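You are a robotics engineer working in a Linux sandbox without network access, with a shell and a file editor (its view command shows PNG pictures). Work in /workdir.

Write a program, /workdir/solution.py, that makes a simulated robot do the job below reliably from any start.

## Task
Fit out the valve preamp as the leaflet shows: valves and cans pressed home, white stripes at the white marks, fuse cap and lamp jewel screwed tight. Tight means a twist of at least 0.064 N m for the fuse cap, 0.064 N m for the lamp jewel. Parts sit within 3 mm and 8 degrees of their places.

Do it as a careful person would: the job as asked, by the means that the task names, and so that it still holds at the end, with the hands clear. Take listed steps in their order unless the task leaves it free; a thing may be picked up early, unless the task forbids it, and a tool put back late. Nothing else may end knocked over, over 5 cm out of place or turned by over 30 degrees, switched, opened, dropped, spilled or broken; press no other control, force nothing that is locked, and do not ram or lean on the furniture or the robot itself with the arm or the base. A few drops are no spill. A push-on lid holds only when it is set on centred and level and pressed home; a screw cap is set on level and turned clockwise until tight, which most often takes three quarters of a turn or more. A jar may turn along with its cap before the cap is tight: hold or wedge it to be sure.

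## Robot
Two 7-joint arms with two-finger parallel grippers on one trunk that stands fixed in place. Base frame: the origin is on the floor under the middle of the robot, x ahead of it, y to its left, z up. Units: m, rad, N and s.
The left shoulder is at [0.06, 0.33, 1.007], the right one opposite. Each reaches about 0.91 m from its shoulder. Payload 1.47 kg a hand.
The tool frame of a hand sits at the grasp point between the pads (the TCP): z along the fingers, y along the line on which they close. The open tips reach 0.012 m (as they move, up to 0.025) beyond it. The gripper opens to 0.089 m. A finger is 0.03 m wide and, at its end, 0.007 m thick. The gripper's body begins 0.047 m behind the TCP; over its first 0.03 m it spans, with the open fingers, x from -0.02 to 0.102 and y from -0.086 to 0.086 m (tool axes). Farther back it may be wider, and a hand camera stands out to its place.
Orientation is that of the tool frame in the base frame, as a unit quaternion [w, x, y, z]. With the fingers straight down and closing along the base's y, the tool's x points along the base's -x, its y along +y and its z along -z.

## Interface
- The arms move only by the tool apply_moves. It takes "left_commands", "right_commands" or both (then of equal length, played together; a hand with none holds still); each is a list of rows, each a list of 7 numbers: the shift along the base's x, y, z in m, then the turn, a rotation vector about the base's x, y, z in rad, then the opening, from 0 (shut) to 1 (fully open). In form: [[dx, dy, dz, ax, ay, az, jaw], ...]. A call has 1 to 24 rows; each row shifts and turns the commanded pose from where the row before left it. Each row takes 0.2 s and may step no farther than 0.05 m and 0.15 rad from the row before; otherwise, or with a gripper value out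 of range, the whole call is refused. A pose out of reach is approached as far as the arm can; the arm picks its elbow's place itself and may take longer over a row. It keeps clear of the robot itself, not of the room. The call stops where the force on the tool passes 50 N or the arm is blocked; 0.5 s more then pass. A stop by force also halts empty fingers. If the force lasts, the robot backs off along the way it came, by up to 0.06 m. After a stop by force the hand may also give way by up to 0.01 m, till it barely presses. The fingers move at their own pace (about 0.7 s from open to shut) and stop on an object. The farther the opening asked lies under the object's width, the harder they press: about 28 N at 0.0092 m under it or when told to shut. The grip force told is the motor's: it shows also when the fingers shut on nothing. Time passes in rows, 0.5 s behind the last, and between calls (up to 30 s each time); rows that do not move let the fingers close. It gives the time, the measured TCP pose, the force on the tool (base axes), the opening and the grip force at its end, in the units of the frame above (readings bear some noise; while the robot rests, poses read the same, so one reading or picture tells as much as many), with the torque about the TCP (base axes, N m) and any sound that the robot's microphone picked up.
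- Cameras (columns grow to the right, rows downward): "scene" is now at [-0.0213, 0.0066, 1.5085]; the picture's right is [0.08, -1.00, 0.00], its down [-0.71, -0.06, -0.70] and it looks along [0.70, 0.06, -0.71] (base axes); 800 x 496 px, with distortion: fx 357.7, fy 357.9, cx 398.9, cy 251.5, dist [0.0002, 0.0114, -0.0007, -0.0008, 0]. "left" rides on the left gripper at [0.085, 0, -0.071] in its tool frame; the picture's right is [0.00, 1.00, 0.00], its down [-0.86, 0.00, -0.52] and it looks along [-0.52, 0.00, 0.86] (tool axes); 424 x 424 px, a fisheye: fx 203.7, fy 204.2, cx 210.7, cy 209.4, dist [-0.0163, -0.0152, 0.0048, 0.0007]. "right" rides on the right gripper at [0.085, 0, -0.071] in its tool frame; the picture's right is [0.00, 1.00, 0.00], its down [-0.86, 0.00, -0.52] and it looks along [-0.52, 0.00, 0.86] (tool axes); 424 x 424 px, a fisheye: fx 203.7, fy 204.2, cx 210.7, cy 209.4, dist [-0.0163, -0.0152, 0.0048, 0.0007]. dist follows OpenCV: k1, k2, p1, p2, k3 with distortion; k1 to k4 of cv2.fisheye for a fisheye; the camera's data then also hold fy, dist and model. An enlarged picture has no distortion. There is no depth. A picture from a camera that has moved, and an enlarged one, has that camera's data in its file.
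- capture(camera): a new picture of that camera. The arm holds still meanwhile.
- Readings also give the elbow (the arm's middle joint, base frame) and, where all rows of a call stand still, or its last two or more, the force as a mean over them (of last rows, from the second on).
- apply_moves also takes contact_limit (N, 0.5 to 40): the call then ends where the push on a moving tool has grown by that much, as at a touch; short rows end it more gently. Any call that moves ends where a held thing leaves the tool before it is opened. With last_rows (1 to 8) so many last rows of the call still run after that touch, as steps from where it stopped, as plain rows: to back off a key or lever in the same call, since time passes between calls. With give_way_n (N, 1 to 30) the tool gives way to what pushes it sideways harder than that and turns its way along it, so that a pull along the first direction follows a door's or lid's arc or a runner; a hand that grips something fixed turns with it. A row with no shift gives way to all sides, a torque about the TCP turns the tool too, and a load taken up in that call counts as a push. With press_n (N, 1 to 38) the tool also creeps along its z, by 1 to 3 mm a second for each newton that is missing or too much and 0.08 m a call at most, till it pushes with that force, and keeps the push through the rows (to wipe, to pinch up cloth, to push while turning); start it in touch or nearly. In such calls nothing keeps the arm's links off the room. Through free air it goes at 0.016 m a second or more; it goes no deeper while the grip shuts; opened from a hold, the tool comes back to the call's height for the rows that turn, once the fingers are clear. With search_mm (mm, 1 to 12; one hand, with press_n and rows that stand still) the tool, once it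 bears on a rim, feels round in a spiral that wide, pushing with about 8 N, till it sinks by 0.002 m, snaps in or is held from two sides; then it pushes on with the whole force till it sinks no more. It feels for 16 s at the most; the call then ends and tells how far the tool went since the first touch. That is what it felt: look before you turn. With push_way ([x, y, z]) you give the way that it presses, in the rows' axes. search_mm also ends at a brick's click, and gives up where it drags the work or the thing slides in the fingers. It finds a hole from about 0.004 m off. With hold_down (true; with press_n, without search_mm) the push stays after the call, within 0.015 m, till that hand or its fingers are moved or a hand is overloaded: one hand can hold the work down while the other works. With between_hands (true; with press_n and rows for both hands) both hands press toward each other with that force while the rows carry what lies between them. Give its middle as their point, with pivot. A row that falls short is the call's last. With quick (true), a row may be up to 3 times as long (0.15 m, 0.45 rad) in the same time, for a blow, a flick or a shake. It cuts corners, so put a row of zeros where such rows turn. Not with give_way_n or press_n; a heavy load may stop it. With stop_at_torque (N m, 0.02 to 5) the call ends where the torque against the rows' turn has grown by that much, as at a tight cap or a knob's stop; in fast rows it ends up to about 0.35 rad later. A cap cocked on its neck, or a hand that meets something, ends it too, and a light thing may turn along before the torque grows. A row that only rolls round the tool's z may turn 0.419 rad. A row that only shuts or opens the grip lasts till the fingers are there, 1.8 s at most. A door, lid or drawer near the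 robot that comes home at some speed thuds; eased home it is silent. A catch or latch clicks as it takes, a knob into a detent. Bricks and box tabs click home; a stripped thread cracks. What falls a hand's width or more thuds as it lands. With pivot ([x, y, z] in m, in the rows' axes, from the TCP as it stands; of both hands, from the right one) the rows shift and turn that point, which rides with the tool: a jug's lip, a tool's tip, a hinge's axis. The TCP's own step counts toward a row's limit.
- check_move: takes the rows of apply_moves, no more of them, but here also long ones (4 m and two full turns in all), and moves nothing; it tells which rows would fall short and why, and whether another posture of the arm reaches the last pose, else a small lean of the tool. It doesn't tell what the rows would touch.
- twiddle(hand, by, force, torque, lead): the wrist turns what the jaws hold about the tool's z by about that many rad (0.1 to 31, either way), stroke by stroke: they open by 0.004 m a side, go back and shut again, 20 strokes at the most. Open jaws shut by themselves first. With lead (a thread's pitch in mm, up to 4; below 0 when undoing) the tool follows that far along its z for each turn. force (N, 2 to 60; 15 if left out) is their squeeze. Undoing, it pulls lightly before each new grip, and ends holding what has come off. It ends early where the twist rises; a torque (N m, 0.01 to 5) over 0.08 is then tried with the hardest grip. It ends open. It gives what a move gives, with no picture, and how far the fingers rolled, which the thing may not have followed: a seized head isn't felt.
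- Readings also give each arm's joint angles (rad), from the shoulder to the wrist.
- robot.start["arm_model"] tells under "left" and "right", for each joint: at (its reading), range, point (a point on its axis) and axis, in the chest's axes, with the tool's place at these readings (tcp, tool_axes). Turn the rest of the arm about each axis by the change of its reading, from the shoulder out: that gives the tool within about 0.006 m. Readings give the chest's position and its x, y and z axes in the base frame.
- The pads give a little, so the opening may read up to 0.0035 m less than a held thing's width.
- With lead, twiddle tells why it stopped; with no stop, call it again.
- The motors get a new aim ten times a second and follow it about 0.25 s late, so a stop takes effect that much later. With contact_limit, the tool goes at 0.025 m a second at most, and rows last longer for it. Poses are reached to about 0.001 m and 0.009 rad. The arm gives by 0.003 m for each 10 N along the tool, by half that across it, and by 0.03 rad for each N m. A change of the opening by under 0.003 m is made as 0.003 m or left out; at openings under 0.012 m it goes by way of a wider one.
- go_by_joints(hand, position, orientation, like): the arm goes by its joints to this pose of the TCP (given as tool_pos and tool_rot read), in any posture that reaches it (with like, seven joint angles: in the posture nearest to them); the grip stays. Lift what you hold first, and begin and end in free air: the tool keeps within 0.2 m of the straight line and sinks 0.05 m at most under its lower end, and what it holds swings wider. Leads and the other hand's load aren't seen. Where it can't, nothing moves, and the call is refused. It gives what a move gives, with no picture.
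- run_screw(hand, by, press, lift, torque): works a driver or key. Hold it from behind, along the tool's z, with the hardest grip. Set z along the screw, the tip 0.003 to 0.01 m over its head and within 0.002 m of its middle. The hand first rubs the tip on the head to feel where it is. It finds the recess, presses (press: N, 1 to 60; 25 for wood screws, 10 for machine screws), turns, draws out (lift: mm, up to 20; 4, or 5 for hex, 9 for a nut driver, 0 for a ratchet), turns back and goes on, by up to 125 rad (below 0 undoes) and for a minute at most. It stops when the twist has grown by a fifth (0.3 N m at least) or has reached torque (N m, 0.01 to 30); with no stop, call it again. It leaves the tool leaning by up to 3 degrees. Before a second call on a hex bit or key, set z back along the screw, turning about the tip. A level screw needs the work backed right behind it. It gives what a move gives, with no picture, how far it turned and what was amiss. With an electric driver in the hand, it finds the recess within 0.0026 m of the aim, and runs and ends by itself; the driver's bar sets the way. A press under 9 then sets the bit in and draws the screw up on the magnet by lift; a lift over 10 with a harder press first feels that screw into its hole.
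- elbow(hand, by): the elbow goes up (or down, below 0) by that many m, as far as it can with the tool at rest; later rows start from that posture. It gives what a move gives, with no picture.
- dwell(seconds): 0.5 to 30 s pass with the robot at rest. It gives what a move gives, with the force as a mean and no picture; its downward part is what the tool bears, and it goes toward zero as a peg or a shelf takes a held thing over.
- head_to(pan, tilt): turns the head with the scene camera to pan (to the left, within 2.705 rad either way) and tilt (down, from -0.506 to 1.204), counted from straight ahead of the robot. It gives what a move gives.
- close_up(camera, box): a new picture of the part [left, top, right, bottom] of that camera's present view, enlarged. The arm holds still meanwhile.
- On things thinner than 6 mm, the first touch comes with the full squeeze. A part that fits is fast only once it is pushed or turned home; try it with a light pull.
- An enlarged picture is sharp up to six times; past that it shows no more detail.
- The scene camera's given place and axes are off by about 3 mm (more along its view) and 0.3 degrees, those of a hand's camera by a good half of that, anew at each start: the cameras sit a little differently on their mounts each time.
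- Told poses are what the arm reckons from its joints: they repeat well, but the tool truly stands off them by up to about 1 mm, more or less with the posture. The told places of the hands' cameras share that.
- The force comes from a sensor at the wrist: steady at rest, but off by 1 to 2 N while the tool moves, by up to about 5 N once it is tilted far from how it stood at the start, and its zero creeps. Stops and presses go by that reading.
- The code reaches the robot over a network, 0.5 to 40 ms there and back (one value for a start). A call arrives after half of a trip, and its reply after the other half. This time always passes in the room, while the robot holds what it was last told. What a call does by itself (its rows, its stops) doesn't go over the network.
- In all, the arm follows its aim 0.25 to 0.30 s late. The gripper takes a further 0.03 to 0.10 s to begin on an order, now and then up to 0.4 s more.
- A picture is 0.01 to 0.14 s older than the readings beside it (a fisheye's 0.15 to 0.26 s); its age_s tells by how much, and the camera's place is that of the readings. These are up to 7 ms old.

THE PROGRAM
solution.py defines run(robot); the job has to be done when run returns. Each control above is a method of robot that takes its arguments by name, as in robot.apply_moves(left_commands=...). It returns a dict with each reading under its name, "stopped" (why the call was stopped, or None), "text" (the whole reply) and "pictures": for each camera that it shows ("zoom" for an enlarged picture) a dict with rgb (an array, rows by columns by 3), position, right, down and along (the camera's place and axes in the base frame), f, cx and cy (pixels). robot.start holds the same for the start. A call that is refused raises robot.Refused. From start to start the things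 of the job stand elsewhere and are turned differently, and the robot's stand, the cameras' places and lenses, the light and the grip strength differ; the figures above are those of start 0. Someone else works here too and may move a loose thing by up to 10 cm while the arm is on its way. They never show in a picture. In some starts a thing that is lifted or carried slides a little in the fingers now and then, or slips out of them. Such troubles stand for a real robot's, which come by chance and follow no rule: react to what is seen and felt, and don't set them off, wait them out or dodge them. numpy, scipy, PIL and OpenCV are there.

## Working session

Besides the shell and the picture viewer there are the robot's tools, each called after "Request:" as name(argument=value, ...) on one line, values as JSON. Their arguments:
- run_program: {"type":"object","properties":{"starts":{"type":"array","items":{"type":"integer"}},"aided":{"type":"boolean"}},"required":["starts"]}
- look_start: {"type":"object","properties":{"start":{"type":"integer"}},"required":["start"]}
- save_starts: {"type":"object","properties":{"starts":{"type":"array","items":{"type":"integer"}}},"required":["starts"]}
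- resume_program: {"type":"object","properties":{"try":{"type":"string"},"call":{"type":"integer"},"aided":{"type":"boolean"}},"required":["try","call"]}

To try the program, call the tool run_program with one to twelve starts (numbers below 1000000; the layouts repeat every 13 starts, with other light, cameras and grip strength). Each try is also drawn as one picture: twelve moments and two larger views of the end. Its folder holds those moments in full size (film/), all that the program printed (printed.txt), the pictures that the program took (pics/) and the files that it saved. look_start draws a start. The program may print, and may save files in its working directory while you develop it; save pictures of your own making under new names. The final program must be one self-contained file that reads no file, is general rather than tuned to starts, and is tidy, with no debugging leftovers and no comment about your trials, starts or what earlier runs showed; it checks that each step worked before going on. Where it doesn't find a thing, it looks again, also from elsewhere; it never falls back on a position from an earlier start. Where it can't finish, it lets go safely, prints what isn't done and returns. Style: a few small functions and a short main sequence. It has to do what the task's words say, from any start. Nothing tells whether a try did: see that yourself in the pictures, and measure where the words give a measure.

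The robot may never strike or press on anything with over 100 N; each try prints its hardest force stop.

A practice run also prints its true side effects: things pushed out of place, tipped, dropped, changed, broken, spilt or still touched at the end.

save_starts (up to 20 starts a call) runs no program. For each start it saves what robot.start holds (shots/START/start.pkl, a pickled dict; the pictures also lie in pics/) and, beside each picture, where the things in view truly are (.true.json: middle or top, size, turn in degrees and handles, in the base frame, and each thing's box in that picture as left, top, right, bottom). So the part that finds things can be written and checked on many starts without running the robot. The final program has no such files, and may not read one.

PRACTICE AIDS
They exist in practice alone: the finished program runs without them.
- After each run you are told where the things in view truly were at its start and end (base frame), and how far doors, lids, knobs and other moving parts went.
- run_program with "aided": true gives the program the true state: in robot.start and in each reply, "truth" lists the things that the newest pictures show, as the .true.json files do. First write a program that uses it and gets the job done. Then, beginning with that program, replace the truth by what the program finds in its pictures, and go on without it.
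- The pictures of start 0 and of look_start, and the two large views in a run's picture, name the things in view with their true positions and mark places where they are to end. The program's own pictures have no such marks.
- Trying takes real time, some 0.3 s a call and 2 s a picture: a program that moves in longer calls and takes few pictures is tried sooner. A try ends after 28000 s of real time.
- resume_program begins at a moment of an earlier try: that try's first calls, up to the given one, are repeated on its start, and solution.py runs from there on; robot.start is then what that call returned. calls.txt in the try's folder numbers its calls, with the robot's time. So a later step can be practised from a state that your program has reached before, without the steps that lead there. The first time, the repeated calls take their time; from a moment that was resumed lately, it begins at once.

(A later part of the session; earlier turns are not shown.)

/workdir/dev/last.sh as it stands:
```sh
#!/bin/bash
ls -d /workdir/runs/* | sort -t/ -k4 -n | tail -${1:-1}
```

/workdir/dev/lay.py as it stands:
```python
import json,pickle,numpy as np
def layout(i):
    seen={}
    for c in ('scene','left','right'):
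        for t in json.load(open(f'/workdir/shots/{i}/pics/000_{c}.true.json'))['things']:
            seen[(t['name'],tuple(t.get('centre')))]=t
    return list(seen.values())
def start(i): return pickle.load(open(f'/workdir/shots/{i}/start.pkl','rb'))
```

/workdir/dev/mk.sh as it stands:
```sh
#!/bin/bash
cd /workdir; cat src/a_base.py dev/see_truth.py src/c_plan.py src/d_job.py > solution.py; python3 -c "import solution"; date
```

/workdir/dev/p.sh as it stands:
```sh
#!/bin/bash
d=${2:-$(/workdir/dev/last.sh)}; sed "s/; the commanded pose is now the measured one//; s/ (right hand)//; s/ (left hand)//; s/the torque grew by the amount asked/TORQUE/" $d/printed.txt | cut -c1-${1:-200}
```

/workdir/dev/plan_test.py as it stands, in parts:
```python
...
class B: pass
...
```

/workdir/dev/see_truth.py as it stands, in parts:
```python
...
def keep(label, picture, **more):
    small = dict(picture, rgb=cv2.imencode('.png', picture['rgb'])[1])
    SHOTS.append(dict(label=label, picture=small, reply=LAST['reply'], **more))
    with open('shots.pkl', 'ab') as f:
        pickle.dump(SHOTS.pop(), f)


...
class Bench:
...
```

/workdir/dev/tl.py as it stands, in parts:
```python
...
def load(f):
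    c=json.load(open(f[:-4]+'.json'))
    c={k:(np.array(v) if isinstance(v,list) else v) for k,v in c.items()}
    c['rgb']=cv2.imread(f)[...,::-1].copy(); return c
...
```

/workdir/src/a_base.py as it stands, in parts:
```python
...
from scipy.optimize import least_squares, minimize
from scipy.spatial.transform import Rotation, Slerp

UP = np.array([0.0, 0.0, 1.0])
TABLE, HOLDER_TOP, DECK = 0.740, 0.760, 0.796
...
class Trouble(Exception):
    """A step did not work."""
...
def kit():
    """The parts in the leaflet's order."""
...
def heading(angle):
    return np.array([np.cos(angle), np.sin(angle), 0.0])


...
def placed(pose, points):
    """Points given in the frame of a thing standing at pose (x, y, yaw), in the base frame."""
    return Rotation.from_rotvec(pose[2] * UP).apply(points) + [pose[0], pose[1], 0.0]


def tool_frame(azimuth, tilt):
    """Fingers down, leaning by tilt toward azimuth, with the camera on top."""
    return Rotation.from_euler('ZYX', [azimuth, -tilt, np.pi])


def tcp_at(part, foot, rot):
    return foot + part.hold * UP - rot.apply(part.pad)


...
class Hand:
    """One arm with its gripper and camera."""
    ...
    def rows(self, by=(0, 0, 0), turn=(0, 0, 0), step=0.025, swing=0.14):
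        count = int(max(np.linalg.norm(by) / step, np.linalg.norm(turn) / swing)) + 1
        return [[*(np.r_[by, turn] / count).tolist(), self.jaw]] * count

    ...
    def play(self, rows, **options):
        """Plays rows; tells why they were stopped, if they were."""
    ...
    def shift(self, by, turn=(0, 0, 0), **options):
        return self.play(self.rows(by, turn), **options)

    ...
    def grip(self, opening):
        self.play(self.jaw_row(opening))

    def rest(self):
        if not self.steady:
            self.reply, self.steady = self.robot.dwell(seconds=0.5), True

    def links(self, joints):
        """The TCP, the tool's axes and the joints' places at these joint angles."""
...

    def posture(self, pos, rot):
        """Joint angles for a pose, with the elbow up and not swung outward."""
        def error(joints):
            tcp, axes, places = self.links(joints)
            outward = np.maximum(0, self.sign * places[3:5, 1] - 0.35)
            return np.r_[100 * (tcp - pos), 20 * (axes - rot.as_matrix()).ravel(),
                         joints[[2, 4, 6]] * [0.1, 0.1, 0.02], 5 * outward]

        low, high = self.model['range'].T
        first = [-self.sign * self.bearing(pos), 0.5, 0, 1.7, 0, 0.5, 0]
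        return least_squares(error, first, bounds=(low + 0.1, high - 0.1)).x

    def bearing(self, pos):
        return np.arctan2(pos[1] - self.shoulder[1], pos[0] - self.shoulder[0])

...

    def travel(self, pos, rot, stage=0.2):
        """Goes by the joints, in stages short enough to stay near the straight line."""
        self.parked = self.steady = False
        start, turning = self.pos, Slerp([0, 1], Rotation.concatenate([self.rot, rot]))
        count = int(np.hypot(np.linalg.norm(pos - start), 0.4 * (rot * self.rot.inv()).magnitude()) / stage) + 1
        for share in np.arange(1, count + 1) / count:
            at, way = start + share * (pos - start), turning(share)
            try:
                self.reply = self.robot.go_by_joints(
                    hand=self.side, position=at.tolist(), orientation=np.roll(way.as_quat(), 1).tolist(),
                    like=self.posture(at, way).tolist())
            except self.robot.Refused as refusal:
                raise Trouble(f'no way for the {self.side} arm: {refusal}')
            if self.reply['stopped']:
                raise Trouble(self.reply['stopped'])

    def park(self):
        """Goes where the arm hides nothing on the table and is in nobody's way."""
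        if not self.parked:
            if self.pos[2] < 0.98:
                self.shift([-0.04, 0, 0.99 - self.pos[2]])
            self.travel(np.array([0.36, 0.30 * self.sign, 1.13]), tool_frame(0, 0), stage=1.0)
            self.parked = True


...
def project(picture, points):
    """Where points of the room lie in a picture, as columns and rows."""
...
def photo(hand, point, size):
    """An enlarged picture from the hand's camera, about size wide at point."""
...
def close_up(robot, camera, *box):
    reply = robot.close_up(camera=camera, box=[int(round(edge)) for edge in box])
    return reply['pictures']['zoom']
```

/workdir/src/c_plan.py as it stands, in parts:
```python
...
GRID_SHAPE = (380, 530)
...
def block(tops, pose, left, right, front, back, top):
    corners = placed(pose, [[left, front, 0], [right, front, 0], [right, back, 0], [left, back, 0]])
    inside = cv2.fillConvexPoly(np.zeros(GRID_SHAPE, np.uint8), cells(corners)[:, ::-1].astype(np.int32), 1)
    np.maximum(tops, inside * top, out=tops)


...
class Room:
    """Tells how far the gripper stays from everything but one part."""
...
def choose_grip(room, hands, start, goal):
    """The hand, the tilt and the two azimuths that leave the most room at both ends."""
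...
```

```bash
cd /workdir; for i in 2 3 4 5; do echo "== $i"; dev/p.sh 230 runs/019_start$i | grep -vE '^     |turned|over |carried|^   take|needed|TORQUE' | sed 's/array//; s/  */ /g' | awk '/^ (held|done)/{printf "%s",$0; next}{printf "\n%s",$0}' | sed -E 's/(held|done) [a-zA-Z0-9 ]+\(/\1(/g'; echo; done
```

```text
== 2

rectifier left [ 50. -3. -21.] 5.7 held(([ 0.1, -0.5, -0.8]), 0, 0) done(([-1. , 0.6, 0. ]), 0, 0)
output valve left [ 45. -2. -16.] 76.9 held(([-0.1, -0.3, -0.3]), 0, 1) done(([-1.6, 0.8, 0. ]), 0, 1)
valve V3 left [ 30. -6. -24.] 139.6 held(([-0.3, -0.4, 0.6]), 0, -28) done(([-0.6, -0.8, 0. ]), 0, -28)
valve V2 left [ 30. 3. -29.] 174.5 held(([-0.3, -0.9, -0.1]), 0, -43) done(([-0.5, -0.9, 0. ]), 1, -43)
valve V1 left [ 30. 0. -25.] 213.8 held(([ 0.4, -0.3, -0.2]), 0, -36) done(([-0.4, -0.1, 0. ]), 1, -36)
red can right [ 45. -19. 37.] 7.8 held(([-0.1, 0. , 0. ]), 0, 90) done(([-0.4, -0.1, 0. ]), 0, 90)
yellow can right [45. 33. 54.] 292.2 held(([ 0. , -0.4, 0.3]), 0, 42)
 STOP 317.8 stopped in row 3: the force on the tool changed by as much as was asked; the commanded pose now lies on the row's line, as far along as the tool got [0.7849 0.0714 0.8504] [ 0.6 2.1 -1.3] 0.0299 done(([-0.5, -0.9, 0. ]), 0, 42)
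blue can right [35. 26. 56.] 332.0 held(([-0.2, -0.7, -0.4]), 0, 45) done(([-0.6, -0.8, 0. ]), 0, 45)
fuse right [35. 50. 3.] 367.5 held(([ 0.5, -0. , 0.5]), 0, -57)
 fuse 396.4 p [ 0.7525 -0.1024 0.8451] F [-0.4 0.9 -0.4] M [-0.11, -0.08, -0.08] w 0.0061  done(([-0.5, 0.3, 0. ]), 0, -59)
lamp jewel right [ 45. -28. -3.] 399.1 held(([ 0.7, -0.7, -0.4]), 0, 18)
 STOP 422.3 stopped in row 1: the force on the tool changed by as much as was asked; the commanded pose now lies on the row's line, as far along as the tool got [ 0.7575 -0.0422 0.8386] [-0.2 0.7 0.4] 0.0205
 set 426.2 p [ 0.7578 -0.0425 0.8384] F [-0.3 0.9 0.3] M [-0.15, -0.08, -0.14] w 0.0205  done(([ 0. , -0.7, 4. ]), 0, -95)
fuse cap right [30. 30. -7.] 446.4 held(([ 0.7, -0. , -0.1]), 0, -18)
 STOP 465.3 stopped in row 1: the force on the tool changed by as much as was asked; the commanded pose now lies on the row's line, as far along as the tool got [ 0.7548 -0.1026 0.8463] [-1.1 0.6 0. ] 0.0216
 set 469.2 p [ 0.7546 -0.1027 0.8439] F [0. 1.1 0.5] M [-0.11, -0.08, -0.07] w 0.0216  done(([-0.5, -0.7, 0. ]), 0, -18)
END 618.1
== 3

rectifier left [ 45. 49. -25.] 5.6 held(([-0.6, -0.3, 0.1]), 0, 0) done(([-0.4, 0.7, 0. ]), 1, 0)
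output valve left [ 35. -2. -20.] 82.5 held(([ 0.7, -0.2, 0.4]), 0, 0) done(([-1.7, 0.7, 0. ]), 1, -1)
valve V3 left [ 30. -15. -28.] 147.7 held(([ 0.2, -1.1, 0.4]), 0, 23) done(([-0.1, -0.6, 0. ]), 1, 24)
valve V2 left [ 30. -9. -24.] 183.1
TROUBLE valve V2 it is not where it was {'name': 'small valve', 'centre': [0.635, 0.23, 0.77], 'size': [0.021, 0.021, 0.058], 'yaw': -108.0, 'tilt': 90, 'foot_top_z': [0.756, 0.785]}
 trouble 188.8 p [0.5737 0.2455 0.9045] F [ 0.3 0.3 -0.3] M [-0.04, 0.02, -0.02] w 0.0324 
 now [([0.748, -0.038, 0.827], 1), ([0.663, 0.274, 0.782], 0), ([0.635, 0.23, 0.77], 90)]
valve V1 left [ 30. 25. -20.] 194.9 held(([ 0.2, -0.3, 0.4]), 0, -9) done(([0.9, 0.4, 0. ]), 0, -9)
red can right [25. 1. 31.] 7.7 held(([-0.5, -0.3, 0.3]), 0, 28) done(([ 0.9, -0.6, 0. ]), 0, 28)
yellow can right [ 30. -70. 57.] 268.9 held(([ 0.6, -1. , -0.8]), 0, 108) done(([-0.1, -0.6, 0. ]), 0, 108)
blue can right [30. 31. 18.] 315.1 held(([ 1. , 0. , -0.3]), 0, -10) done(([-0.1, -0.6, 0. ]), 0, -10)
fuse right [35. 41. -1.] 348.6 held(([ 0.1, -0.6, 0.7]), 1, -6)
 fuse 376.3 p [ 0.7428 -0.1579 0.8455] F [-0.1 -1.9 1.8] M [0.23, 0.15, 0.16] w 0.0064  done(([ 0. , -0.6, 0. ]), 0, -17)
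lamp jewel right [40. 18. 14.] 378.8 held(([-0.5, -0.7, -0.2]), 0, 1)
 set 400.4 p [ 0.7424 -0.099 0.8359] F [ 0.6 -0.5 3.4] M [0.27, 0.21, 0.16] w 0.0204  done(([-1. , 0.4, 0. ]), 0, 1)
fuse cap right [ 35. -12. -1.] 548.9 held(([-0.2, -0.2, -0.4]), 0, 47)
 STOP 570.1 stopped in row 1: the force on the tool changed by as much as was asked; the commanded pose now lies on the row's line, as far along as the tool got [ 0.7424 -0.1577 0.846 ] [-0.1 -1.4 1.6] 0.0216
 set 573.1 p [ 0.7421 -0.1579 0.8435] F [ 0.8 -0.2 2.1] M [0.2, 0.13, 0.11] w 0.0216  done(([-1. , 0.4, 0. ]), 0, 47)
END 718.4
== 4

rectifier left [ 50. -15. -24.] 5.7 held(([ 0.3, -0.7, 0.7]), 0, 0) done(([-0. , 0.6, 0. ]), 1, -1)
output valve left [ 45. -4. -19.] 78.5 held(([ 1.4, -0.1, -0.1]), 0, 1) done(([-2.6, 1.8, 0. ]), 2, 1)
valve V3 left [ 30. -8. -27.] 139.3 held(([-0.1, -0.3, -0.2]), 0, -39) done(([0.4, 0.2, 0. ]), 1, -39)
valve V2 left [ 30. 1. -28.] 176.6 held(([ 0.4, -0. , 0.7]), 0, -50) done(([0.5, 0.1, 0. ]), 0, -50)
valve V1 left [ 30. -2. -29.] 214.5 held(([0.3, 0.1, 0. ]), 1, -47) done(([ 0.6, -0.1, 0. ]), 1, -48)
red can right [45. 29. 45.] 7.8 held(([-0.5, 0.5, 0.1]), 0, 0) done(([ 0.6, -0.1, 0. ]), 0, 0)
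yellow can right [40. 16. 52.] 290.6 held(([ 0. , 1.1, -0.6]), 0, 66) done(([0.5, 0.1, 0. ]), 0, 66)
blue can right [30. 34. 58.] 326.3 held(([-0.1, 0.1, -0.2]), 0, 3) done(([0.4, 0.2, 0. ]), 0, 3)
fuse right [35. 51. -5.] 364.4 held(([ 0.9, -0.3, 0.8]), 0, -76)
 fuse 392.7 p [ 0.7405 -0.1454 0.8457] F [-0.1 0.3 -0.4] M [0.01, -0.14, -0.02] w 0.006  done(([ 0.5, -0.7, 0. ]), 0, -70)
lamp jewel right [40. 17. -1.] 395.3
TROUBLE lamp jewel the fingers did not get it
 trouble 406.3 p [ 0.5191 -0.1911 0.773 ] F [-0.5 0. -0.1] M [0.05, -0.08, -0.04] w 0.0 
 now [([0.517, -0.127, 0.752], 0)]
lamp jewel right [40. 24. -1.] 413.1
TROUBLE lamp jewel no way for the right arm: it found no way there; nothing moved
 trouble 427.7 p [ 0.5124 -0.1289 0.9117] F [-0.9 0. -0.3] M [0.05, -0.12, -0.06] w 0.0204 
 now [([0.617, -0.244, 0.75], 90)]
fuse cap right [ 35. 25. -10.] 433.3 held(([ 0.5, 0. , -0.4]), 0, -13)
 set 456.9 p [ 0.7406 -0.145 0.8433] F [ 0. -0.5 0.5] M [0.04, -0.03, 0.02] w 0.0213  done(([0.5, 0.3, 0. ]), 0, -13)
END 602.5
== 5

rectifier left [ 45. 35. -24.] 5.6 held(([-1.2, 0.9, -1.1]), 0, 0) done(([-1., 1., 0.]), 1, 1)
output valve left [ 35. 1. -19.] 83.8 held(([-0.2, 0.1, -0.1]), 1, 1) done(([-3., 2., 0.]), 1, 0)
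valve V3 left [ 30. -23. -28.] 144.8 held(([ 0.1, 0.1, -0.2]), 1, 18) done(([ 0., -1., 0.]), 1, 18)
valve V2 left [ 30. -4. -24.] 179.1 held(([ 1.3, 0.2, -0.1]), 0, 2) done(([-1., -1., 0.]), 1, 2)
valve V1 left [ 30. -1. -20.] 216.3 held(([ 0.6, 1. , -0.6]), 0, 3) done(([-1., -1., 0.]), 0, 3)
red can right [35. 16. 51.] 6.9 held(([-0.6, -0.2, -0.5]), 0, 26)
 STOP 278.2 stopped in row 3: the force on the tool changed by as much as was asked; the commanded pose now lies on the row's line, as far along as the tool got [0.7454 0.0848 0.8515] [ 0. 0.1 -0.1] 0.03 done(([-1., -1., 0.]), 0, 26)
yellow can right [ 25. -65. 53.] 292.1 held(([ 0.2, 0.5, -0.3]), 0, 102)
 STOP 322.7 stopped in row 3: the force on the tool changed by as much as was asked; the commanded pose now lies on the row's line, as far along as the tool got [0.7449 0.0271 0.8516] [-0.2 -0.3 0.1] 0.0296 done(([-1., -1., 0.]), 0, 101)
blue can right [30. 29. 64.] 335.0 held(([0.5, 0.3, 0.4]), 0, 0) done(([ 0., -1., 0.]), 0, 0)
fuse right [30. 47. 5.] 368.3 held(([-0.4, 0.2, -0.7]), 0, -20)
 fuse 395.0 p [ 0.7465 -0.1496 0.8479] F [ 0.1 -0.2 0.1] M [0.01, 0.03, 0.01] w 0.0064  done(([1., 0., 0.]), 0, -9)
lamp jewel right [ 45. -40. 9.] 397.6
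TROUBLE lamp jewel no way for the right arm: it found no way there; nothing moved
 trouble 411.1 p [ 0.5934 -0.2286 0.8805] F [ 0.2 -0.4 -0.2] M [0.02, 0.03, 0.01] w 0.0208 
 now [([0.594, -0.259, 0.753], 180)]
fuse cap right [35. 21. -0.] 417.0 held(([0.8, 0.5, 0.8]), 1, -43)
 set 439.6 p [ 0.743 -0.1501 0.8424] F [ 1.5 -1. -0.6] M [0.11, 0.03, 0.03] w 0.0216  done(([ 0., -1., 0.]), 0, -44)
END 563.3
```

```bash
cd /workdir; cat > dev/sh.py <<'EOF'
import pickle,cv2,numpy as np
def shots(run,label=None):
    out=[]
    with open(f'/workdir/runs/{run}/shots.pkl','rb') as f:
        while True:
            try: s=pickle.load(f)
            except EOFError: break
            out+= s if isinstance(s,list) else [s]
    for i,s in enumerate(out): s['n']=i; s['run']=run; s['truth']=s['reply'].get('truth') or []
    out=[s for s in out if label is None or s['label'] in label]
    for s in out: s['picture']['rgb']=cv2.imdecode(s['picture']['rgb'],1)
    return out
def sheet(ims,cols,cell,names=None,out='/workdir/tmp/m.png'):
    o=[]
    for k,im in enumerate(ims):
        s=cell/max(im.shape[:2]); im=cv2.resize(np.ascontiguousarray(im[...,::-1]),None,fx=s,fy=s,interpolation=cv2.INTER_AREA if s<1 else cv2.INTER_CUBIC)
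        if names: cv2.putText(im,names[k],(3,13),0,0.42,(0,255,255),1)
        o.append(im)
    H=max(i.shape[0] for i in o); o=[cv2.copyMakeBorder(i,0,H-i.shape[0],0,cell-i.shape[1],0) for i in o]
    while len(o)%cols: o.append(np.zeros_like(o[0]))
    cv2.imwrite(out,np.vstack([np.hstack(o[i:i+cols]) for i in range(0,len(o),cols)]))
EOF
python3 - <<'EOF'
import sys; sys.path.insert(0,'dev')
from sh import *
S=shots('019_start3')
for s in S[:34]:
    if s['label'] in('holder','amp'): print(s['n'],s['label'],s.get('part'),s['reply'].get('pos'),[(t['centre'][:2],t['tilt']) for t in s['truth'] if t['name']=='small valve'])
EOF
dev/p.sh 200 runs/019_start2 | sed -n '/^lamp jewel/,/^fuse cap/p' | grep -v '^     r' | cut -c1-130; dev/p.sh 140 runs/019_start3 | grep -A12 '^rectifier' | grep -v '^     '
```

```text
2 holder rectifier [0.6649 0.1903 0.8768] [([0.705, 0.215], 0), ([0.663, 0.274], 0), ([0.635, 0.23], 90)]
5 holder rectifier [0.6652 0.1907 0.9011] [([0.704, 0.215], 0), ([0.663, 0.274], 0), ([0.634, 0.23], 90)]
8 holder rectifier [0.7303 0.2214 0.9001] [([0.704, 0.215], 0), ([0.663, 0.274], 0), ([0.634, 0.23], 90)]
10 amp rectifier [ 0.7817 -0.0038  0.931 ] [([0.704, 0.215], 0), ([0.663, 0.274], 0), ([0.634, 0.23], 90)]
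14 holder output valve [0.6048 0.3109 0.9322] [([0.704, 0.215], 0), ([0.663, 0.274], 0), ([0.634, 0.23], 90)]
17 holder output valve [0.6046 0.3123 0.8973] [([0.704, 0.215], 0), ([0.663, 0.274], 0), ([0.634, 0.23], 90)]
20 holder output valve [0.6755 0.3152 0.897 ] [([0.704, 0.215], 0), ([0.663, 0.274], 0), ([0.634, 0.23], 90)]
22 amp output valve [0.7817 0.0708 0.8991] [([0.704, 0.215], 0), ([0.663, 0.274], 0), ([0.635, 0.23], 90)]
26 holder valve V3 [0.6653 0.2253 0.9525] [([0.704, 0.215], 0), ([0.663, 0.274], 0), ([0.635, 0.23], 90)]
28 amp valve V3 [ 0.7075 -0.0152  0.8722] [([0.709, -0.017], 0), ([0.663, 0.274], 0), ([0.635, 0.23], 90)]
32 holder valve V2 [0.5737 0.2455 0.9045] [([0.748, -0.038], 1), ([0.663, 0.274], 0), ([0.635, 0.23], 90)]
lamp jewel right [ 45. -28.  -3.] 399.1
   take 409.8 p [ 0.575  -0.2184  0.7721] F [-0.6  0.4  0.3] M [-0.02, -0.04, 0.0] w 0.0205 
   carried 416.9 p [ 0.7143 -0.0408  0.9114] F [-0.5  1.2 -0.5] M [-0.13, -0.09, -0.12] w 0.0205 
   held lamp jewel (array([ 0.7, -0.7, -0.4]), 0, 18)
   over 420.8 p [ 0.7574 -0.0414  0.8519] F [-0.5  1.1 -0.6] M [-0.1, -0.11, -0.1] w 0.0205 
   STOP 422.3 stopped in row 1: the force on the tool changed by as much as was asked; the commanded pose now lies on the row's li
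     11.0 [-0.8 -1.8  2.9] 
     10.8 [-2.1 -1.6  5.1] 
   set 426.2 p [ 0.7578 -0.0425  0.8384] F [-0.3  0.9  0.3] M [-0.15, -0.08, -0.14] w 0.0205 
   turned 10 427.4 p [ 0.7579 -0.0419  0.8354] F [ 0.4  0.7 -3.1] M [-0.07, -0.09, -0.09] w 0.0205 
   STOP 434.0 stopped in row 12: TORQUE [ 0.7585 -0.0419  0.838 ] [0.4 0.  0.3] 0.0209
   turned 65 434.0 p [ 0.7585 -0.0419  0.838 ] F [0.4 0.  0.3] M [-0.09, -0.11, -0.07] w 0.0209 ['stopped in row 12: TORQUE']
   STOP 440.6 stopped in row 12: TORQUE [ 0.7587 -0.042   0.8386] [-0.1  0.5  1.3] 0.0202
   turned 118 440.6 p [ 0.7587 -0.042   0.8386] F [-0.1  0.5  1.3] M [-0.03, -0.06, -0.09] w 0.0202 ['stopped in row 12: TORQUE']
   done lamp jewel (array([ 0. , -0.7,  4. ]), 0, -95)
fuse cap right [30. 30. -7.] 446.4
rectifier left [ 45.  49. -25.] 5.6
   needed [ 14.     -73.6201]
   take 30.9 p [0.7587 0.2534 0.807 ] F [-0.2  0.1  0.1] M [-0.02, -0.02, 0.0] w 0.0289 
   needed [-74.     -73.6201]
   take 52.9 p [0.7564 0.2511 0.806 ] F [-0.5  0.4  0.2] M [-0.07, -0.04, -0.07] w 0.0289 
   carried 59.6 p [ 0.7817 -0.004   0.9313] F [ 0.5  0.2 -0.7] M [-0.03, 0.02, -0.06] w 0.0289 
   held rectifier (array([-0.6, -0.3,  0.1]), 0, 0)
   over 63.3 p [ 0.8232 -0.0227  0.8734] F [ 0.5  0.5 -0.7] M [-0.06, 0.03, -0.07] w 0.0289 
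```

```bash
cd /workdir; python3 - <<'EOF'
import sys,pickle; sys.path.insert(0,'/workdir/dev')
from lay import *
exec(open('/workdir/src/a_base.py').read())
np.set_printoptions(precision=3,suppress=True,linewidth=200)
class Rb: start=start(3)
h=Hand(Rb,'left')
A=np.array([0.36,0.3,1.13]);RA=tool_frame(0,0);B=np.array([0.665,0.19,0.877]);RB=tool_frame(0.6,np.radians(55))
n=int(np.hypot(np.linalg.norm(B-A),0.4*(RB*RA.inv()).magnitude())/0.2)+1
sl=Slerp([0,1],Rotation.concatenate([RA,RB])); qs=[h.posture(A+(B-A)*s,sl(s)) for s in np.arange(n+1)/n]
for qa,qb in zip(qs,qs[1:]):
    print(qb); print(np.array([h.links(qa+(qb-qa)*t)[0] for t in np.linspace(0,1,7)]).T)
EOF
```

```text
[ 0.138 -0.505  0.072  2.29  -0.105  1.153  0.376]
[[0.36  0.375 0.389 0.402 0.414 0.426 0.436]
 [0.3   0.297 0.293 0.289 0.284 0.279 0.273]
 [1.13  1.119 1.108 1.097 1.087 1.077 1.067]]
[ 0.093 -0.299  0.191  2.376 -0.396  0.727  0.823]
[[0.436 0.452 0.466 0.48  0.492 0.503 0.512]
 [0.273 0.272 0.27  0.267 0.261 0.254 0.245]
 [1.067 1.057 1.047 1.037 1.026 1.015 1.004]]
[ 0.393  0.048 -0.056  2.239 -1.058  0.608  1.598]
[[0.512 0.526 0.54  0.553 0.566 0.578 0.589]
 [0.245 0.244 0.241 0.237 0.232 0.225 0.217]
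 [1.004 0.995 0.986 0.976 0.965 0.953 0.94 ]]
[ 1.469  0.978 -1.215  2.076 -0.051  0.196  1.323]
[[0.589 0.584 0.581 0.588 0.606 0.636 0.665]
 [0.217 0.209 0.211 0.219 0.226 0.221 0.19 ]
 [0.94  0.871 0.818 0.787 0.784 0.813 0.877]]
```

```bash
cd /workdir; python3 - <<'EOF'
s=open('src/a_base.py').read()
a=s.index("    def posture(self"); b=s.index("    def bearing(self")
s=s[:a]+'''    def posture(self, pos, rot, near=None):
        """Joint angles for a pose: those nearest to near, or else with a straight wrist and the elbow up."""
        def error(joints):
            tcp, axes, places = self.links(joints)
            liking = joints * [0, 0, 0.05, 0, 0.3, 0, 0.02] if near is None else 0.2 * (joints - near)
            outward = np.maximum(0, self.sign * places[3:5, 1] - 0.35) * (20 if self.side == 'left' else 1)
            return np.r_[100 * (tcp - pos), 20 * (axes - rot.as_matrix()).ravel(), liking, outward]

        low, high = self.model['range'].T
        first = [-self.sign * self.bearing(pos), 0.5, 0, 1.7, 0, 0.5, 0] if near is None else near
        return least_squares(error, np.clip(first, low + 0.11, high - 0.11), bounds=(low + 0.1, high - 0.1)).x

'''+s[b:]
a=s.index("    def travel(self"); b=s.index("    def park(self")
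s=s[:a]+'''    def stages(self, a, b, depth=0):
        """Splits the way between two (place, turn, joints) till the joints keep the tool near the straight line."""
        between = (a[2] + b[2]) / 2
        stray = self.links(between)[0] - (self.links(a[2])[0] + self.links(b[2])[0]) / 2
        leeway = 0.006 + max(0, min(a[0][2], b[0][2]) - 0.97) / 2
        if depth == 4 or (stray[2] > -leeway and np.linalg.norm(stray) < 4 * leeway):
            return [b]
        pos, rot = (a[0] + b[0]) / 2, Rotation.concatenate([a[1], b[1]]).mean()
        middle = (pos, rot, self.posture(pos, rot, between))
        return self.stages(a, middle, depth + 1) + self.stages(middle, b, depth + 1)

    def travel(self, pos, rot):
        """Goes straight to a pose, by the joints so that the elbow stays off the wall."""
        joints = np.array(self.reply[self.side + '_joint angles'])
        for at, way, like in self.stages((self.pos, self.rot, joints), (pos, rot, self.posture(pos, rot))):
            self.parked = self.steady = False
            try:
                self.reply = self.robot.go_by_joints(hand=self.side, position=at.tolist(), like=like.tolist(),
                                                     orientation=np.roll(way.as_quat(), 1).tolist())
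            except self.robot.Refused as refusal:
                print('   REFUSED', refusal, at, like, self.reply[self.side + '_joint angles'])
                self.shift(at - self.pos, (way * self.rot.inv()).as_rotvec())
            if self.reply['stopped']:
                raise Trouble(self.reply['stopped'])

'''+s[b:]
s=s.replace("tool_frame(0, 0), stage=1.0)","tool_frame(0, 0))").replace("import Rotation, Slerp","import Rotation")
open('src/a_base.py','w').write(s)
EOF
cat > dev/travel_test.py <<'EOF'
exec(open('dev/plan_test.py').read().split('for i in range(13)')[0])
for i in range(13):
    L=layout(i); s=start(i); rb=Rb(); rb.start=s; hands=[Hand(rb,'left'),Hand(rb,'right')]
    g=lambda n:[t for t in L if t['name']==n]
    P=lambda t:np.array([*t['centre'][:2],np.radians(t['yaw'])])
    b=B(); b.parts=kit(); b.amp=P(g('valve preamp')[0])
    o=g('output valve')[0]; a=np.radians(o['yaw']-55); b.holder=np.array([*(np.array(o['centre'])-placed([0,0,a],[-0.036,0.062,0]))[:2],a])
    b.others=np.zeros(GRID_SHAPE)
    for x,top in((0.57,.82),(0.643,.82),(0.727,.845)): block(b.others,[x,-0.282,0],-0.018,0.018,-0.018,0.018,top+0.004)
    for p,t in zip([p for p in b.parts if p.slot is None],g('shield can')[:3]+g('lamp jewel')+g('fuse cap')): p.foot=np.array([*t['centre'][:2],TABLE])
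    for p in b.parts:
        if p.slot: p.foot=placed(b.holder,p.slot)
    cur={}
    for h in hands:
        pp=np.array([0.36,0.3*h.sign,1.13]); cur[h]=(pp,tool_frame(0,0),h.posture(pp,tool_frame(0,0)))
    out=[]; t0=time.time(); ymax=0; Q=[]
    def go(h,pos,rot):
        global ymax
        q=h.posture(pos,rot); st=h.stages(cur[h],(pos,rot,q)); dip=0
        err=np.linalg.norm(h.links(q)[0]-pos)
        for x,y in zip([cur[h]]+st,st):
            for t in np.linspace(0,1,9):
                tc,_,pl=h.links(x[2]+(y[2]-x[2])*t); dip=max(dip,(x[0]+(y[0]-x[0])*t)[2]-tc[2]) if tc[2]<0.95 else dip
                if h.side=='left': ymax=max(ymax,pl[3:5,1].max())
        cur[h]=st[-1]; Q.append(q); return '%d%s%s'%(len(st),'(%d)'%(dip*1000) if dip>0.008 else '','!%d'%(err*1000) if err>0.002 else '')
    for p in b.parts:
        room=Room(b,p); goal=placed(b.amp,[*p.seat,p.home]); h,t,a,c=choose_grip(room,hands,p.foot,goal); o=h.side[0]
        def hov(a,t,back):
            r=tool_frame(a,t); x=tcp_at(p,p.foot,r)-back*heading(a); return go(h,np.r_[x[:2],0.9],r)
        if p.kind=='octal':
            o+=hov(np.clip(a,0,.6),np.radians(55),0.11); o+=hov(0.3,0,0); o+=hov(np.clip(a,0,.6),np.radians(55),0.11)
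        o+=hov(a,t,0.04); r=tool_frame(c,t); x=tcp_at(p,goal,r)-0.045*heading(c); o+=go(h,np.r_[x[:2],0.92],r); out.append(o)
        p.foot=goal; p.fitted=True
    print(i,*out,'ymax %.3f'%ymax,np.abs(Q).max(0).round(1),'%.1f'%(time.time()-t0))
EOF
python3 dev/travel_test.py
```

```text
0 l63331 l23321 l11 l21 l11 r33 r67 r32 r22 r23 r21 ymax 0.351 [1.5 0.9 1.1 2.6 0.  1.3 0.8] 4.6
1 l53311 l23311 l11 l33 l11 l11 r510 r31 r12 r11 r43 ymax 0.351 [1.6 0.9 1.4 2.7 0.  1.3 1.5] 3.7
2 l63321 l23311 l22 l22 l11 r44 r22 r32 r22 r42 r42 ymax 0.350 [2.  0.9 1.5 2.6 0.  1.2 1.1] 3.8
3 l5(10)6626 l23321 l11 l22 l11 r21 r47 r21 r11 r21 r32 ymax 0.353 [1.5 1.  1.3 2.6 0.1 1.4 1.6] 3.8
4 l74442 l23321 l22 l22 l11 r22 r13 r22 r22 r25 r23 ymax 0.351 [1.5 0.8 1.2 2.9 0.  1.2 0.8] 3.9
5 l6(29)6626 l23322 l22 l22 l21 r21 r64 r12 r22 r55 r11 ymax 0.360 [1.8 0.9 1.4 2.7 0.3 1.2 1.5] 3.9
6 l5(23)6616 l23311 l22 l22 l11 r23 r67 r31 r12 r55 r11 ymax 0.354 [1.6 0.9 1.5 2.6 0.  1.4 1.8] 3.9
7 l57(9)7(9)73 l23321 l11 l22 l11 r5(10)2 r25 r31 r11 r66 r12 ymax 0.356 [1.1 0.9 1.5 2.8 1.2 1.4 0.9] 4.2
8 l6(35)6616 l23312 l22 l22 l21 r33 r66 r42 r12 r21 r11 ymax 0.361 [1.7 0.9 1.4 2.8 0.  1.2 1.7] 3.8
9 l53321 l23321 l12 l22 l21 r33 r77 r31 r12 r11 r11 ymax 0.350 [1.5 0.9 1.2 2.7 0.  1.3 1.1] 3.6
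10 l5(33)6628 l23312 l22 l22 l21 r33 r66 r41 r12 r11 r11 ymax 0.357 [1.7 1.2 1.3 2.6 1.2 1.6 1.7] 3.9
11 l5(62)6613 l23311 l22 l22 l21 l22 r67 r22 r22 r22 r44 ymax 0.354 [1.4 0.9 1.2 2.6 1.8 1.2 1.9] 3.8
12 l5(48)6614 l23321 l11 l22 l11 r42 r911 r31 r12 r11 r11 ymax 0.359 [1.7 0.9 1.4 2.6 0.  1.3 1.3] 4.0
```

```bash
cd /workdir; python3 - <<'EOF'
s=open('src/a_base.py').read()
s=s.replace('''        if depth == 4 or (stray[2] > -leeway and np.linalg.norm(stray) < 4 * leeway):
            return [b]
''','''        if stray[2] > -leeway and np.linalg.norm(stray) < 4 * leeway:
            return [b]
        if depth == 4:
            return [(*b[:2], None)]
''')
a=s.index("            self.parked = self.steady = False\n            try:"); b=s.index("    def park(self")
s=s[:a]+'''            if like is None or not self.swing(at, way, like):
                print('   CARTESIAN', at, like)
                self.shift(at - self.pos, (way * self.rot.inv()).as_rotvec())
            if self.reply['stopped']:
                raise Trouble(self.reply['stopped'])

    def swing(self, pos, rot, like):
        self.parked = self.steady = False
        try:
            self.reply = self.robot.go_by_joints(hand=self.side, position=pos.tolist(), like=like.tolist(),
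                                                 orientation=np.roll(rot.as_quat(), 1).tolist())
        except self.robot.Refused:
            return False
        if np.abs(like - self.reply[self.side + '_joint angles']).max() > 0.15:
            print('   UNLIKE', like, self.reply[self.side + '_joint angles'])
        return True

'''+s[b:]
open('src/a_base.py','w').write(s)
s=open('dev/see_truth.py').read()
s=s.replace("import pickle\n","""import pickle, builtins
def print(*a):
    with open('log.txt', 'a') as f:
        builtins.print(*a, file=f)
""")
open('dev/see_truth.py','w').write(s)
EOF
cat > dev/g1.py <<'EOF'

def run(robot):
    bench = Bench(robot); L, R = bench.hands
    for hand in bench.hands:
        joint = hand.reply[hand.side + '_joint angles'][6]
        hand.play(hand.rows(turn=-np.sign(joint) * hand.sign * np.pi * UP, swing=0.4))
    L.travel(np.array([0.45, 0.25, 1.0]), tool_frame(-0.6, np.radians(75)))
    first = robot.start['pictures']['scene']
    for az, t in ((0, 0), (np.pi / 2, 0.5), (np.pi/2, 0)):
        R.travel(np.array([0.60, -0.06, 0.90]), tool_frame(az, t))
        for w in (0.021, 0.033, 0.056):
            R.grip(w); R.rest()
            u = project(first, R.pos - R.rot.apply([0, 0, 0.03]))
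            keep('g', close_up(robot, 'scene', u[0] - 66, u[1] - 41, u[0] + 66, u[1] + 41), pos=R.pos, rot=R.rot.as_quat(), width=R.width)
            keep('g', photo(L, R.pos - R.rot.apply([0, 0, 0.03]), 0.2), pos=R.pos, rot=R.rot.as_quat(), width=R.width)
EOF
cat src/a_base.py dev/see_truth.py src/c_plan.py dev/g1.py > solution.py
```

```text
(no output)
```

Request:
run_program(starts=[4], aided=true)

```text
start 4: the program crashed; ended at 15 s after 7 calls; force stops 0; side effects: none; picture: runs/020_start4/film.png
truly, at the start (base frame, m): valve preamp middle [0.797, -0.038, 0.797], turned -100.0 degrees; output valve middle [0.708, 0.28, 0.799], turned -65.0 degrees; rectifier valve middle [0.672, 0.218, 0.789], turned -170.0 degrees; small valve middle [0.615, 0.251, 0.782], turned -120.0 degrees; small valve middle [0.651, 0.313, 0.782], turned -120.0 degrees; small valve middle [0.599, 0.344, 0.782], turned -120.0 degrees; shield can middle [0.554, -0.051, 0.772], turned -116.0 degrees; shield can middle [0.629, -0.162, 0.772], turned -70.0 degrees; shield can middle [0.583, 0.024, 0.772], turned -121.0 degrees; fuse cap middle [0.618, -0.075, 0.753], turned -79.0 degrees; lamp jewel middle [0.524, -0.19, 0.752], turned -85.0 degrees; door lever middle [0.339, 0.522, 1.021], turned to -0.0 degrees (shut 0.0, open 40.0); valve holder middle [0.636, 0.28, 0.75], turned -120.0 degrees; tall block middle [0.57, -0.282, 0.78], turned -93.0 degrees
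truly, at the end (base frame, m): valve preamp middle [0.797, -0.038, 0.797], turned -100.0 degrees; fuse middle [0.563, 0.282, 0.761], turned -120.0 degrees; output valve middle [0.708, 0.28, 0.799], turned -65.0 degrees; rectifier valve middle [0.672, 0.218, 0.789], turned -170.0 degrees; small valve middle [0.615, 0.251, 0.782], turned -120.0 degrees; small valve middle [0.651, 0.313, 0.782], turned -120.0 degrees; small valve middle [0.599, 0.344, 0.782], turned -120.0 degrees; shield can middle [0.554, -0.051, 0.772], turned -116.0 degrees; shield can middle [0.629, -0.162, 0.772], turned -70.0 degrees; shield can middle [0.583, 0.024, 0.772], turned -121.0 degrees; fuse cap middle [0.618, -0.075, 0.753], turned -79.0 degrees; lamp jewel middle [0.524, -0.19, 0.752], turned -85.0 degrees; door lever middle [0.339, 0.522, 1.021], turned to -0.0 degrees (shut 0.0, open 40.0); valve holder middle [0.636, 0.28, 0.75], turned -120.0 degrees; tall block middle [0.57, -0.282, 0.78], turned -93.0 degrees
truly, parts that move: door lever turns from 0 (shut) to 40 (open) degrees: -0 at the start, -0 to -0 on the way, -0 at the end
Traceback (most recent call last):
  File "solution.py", line 485, in run
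    L.travel(np.array([0.45, 0.25, 1.0]), tool_frame(-0.6, np.radians(75)))
    ~~~~~~~~^^^^^^^^^^^^^^^^^^^^^^^^^^^^^^^^^^^^^^^^^^^^^^^^^^^^^^^^^^^^^^^
  File "solution.py", line 187, in travel
    raise Trouble(self.reply['stopped'])
<run_path>.Trouble: stopped (left hand): the arm was blocked (forearm on something outside); the commanded pose is now the measured one
```

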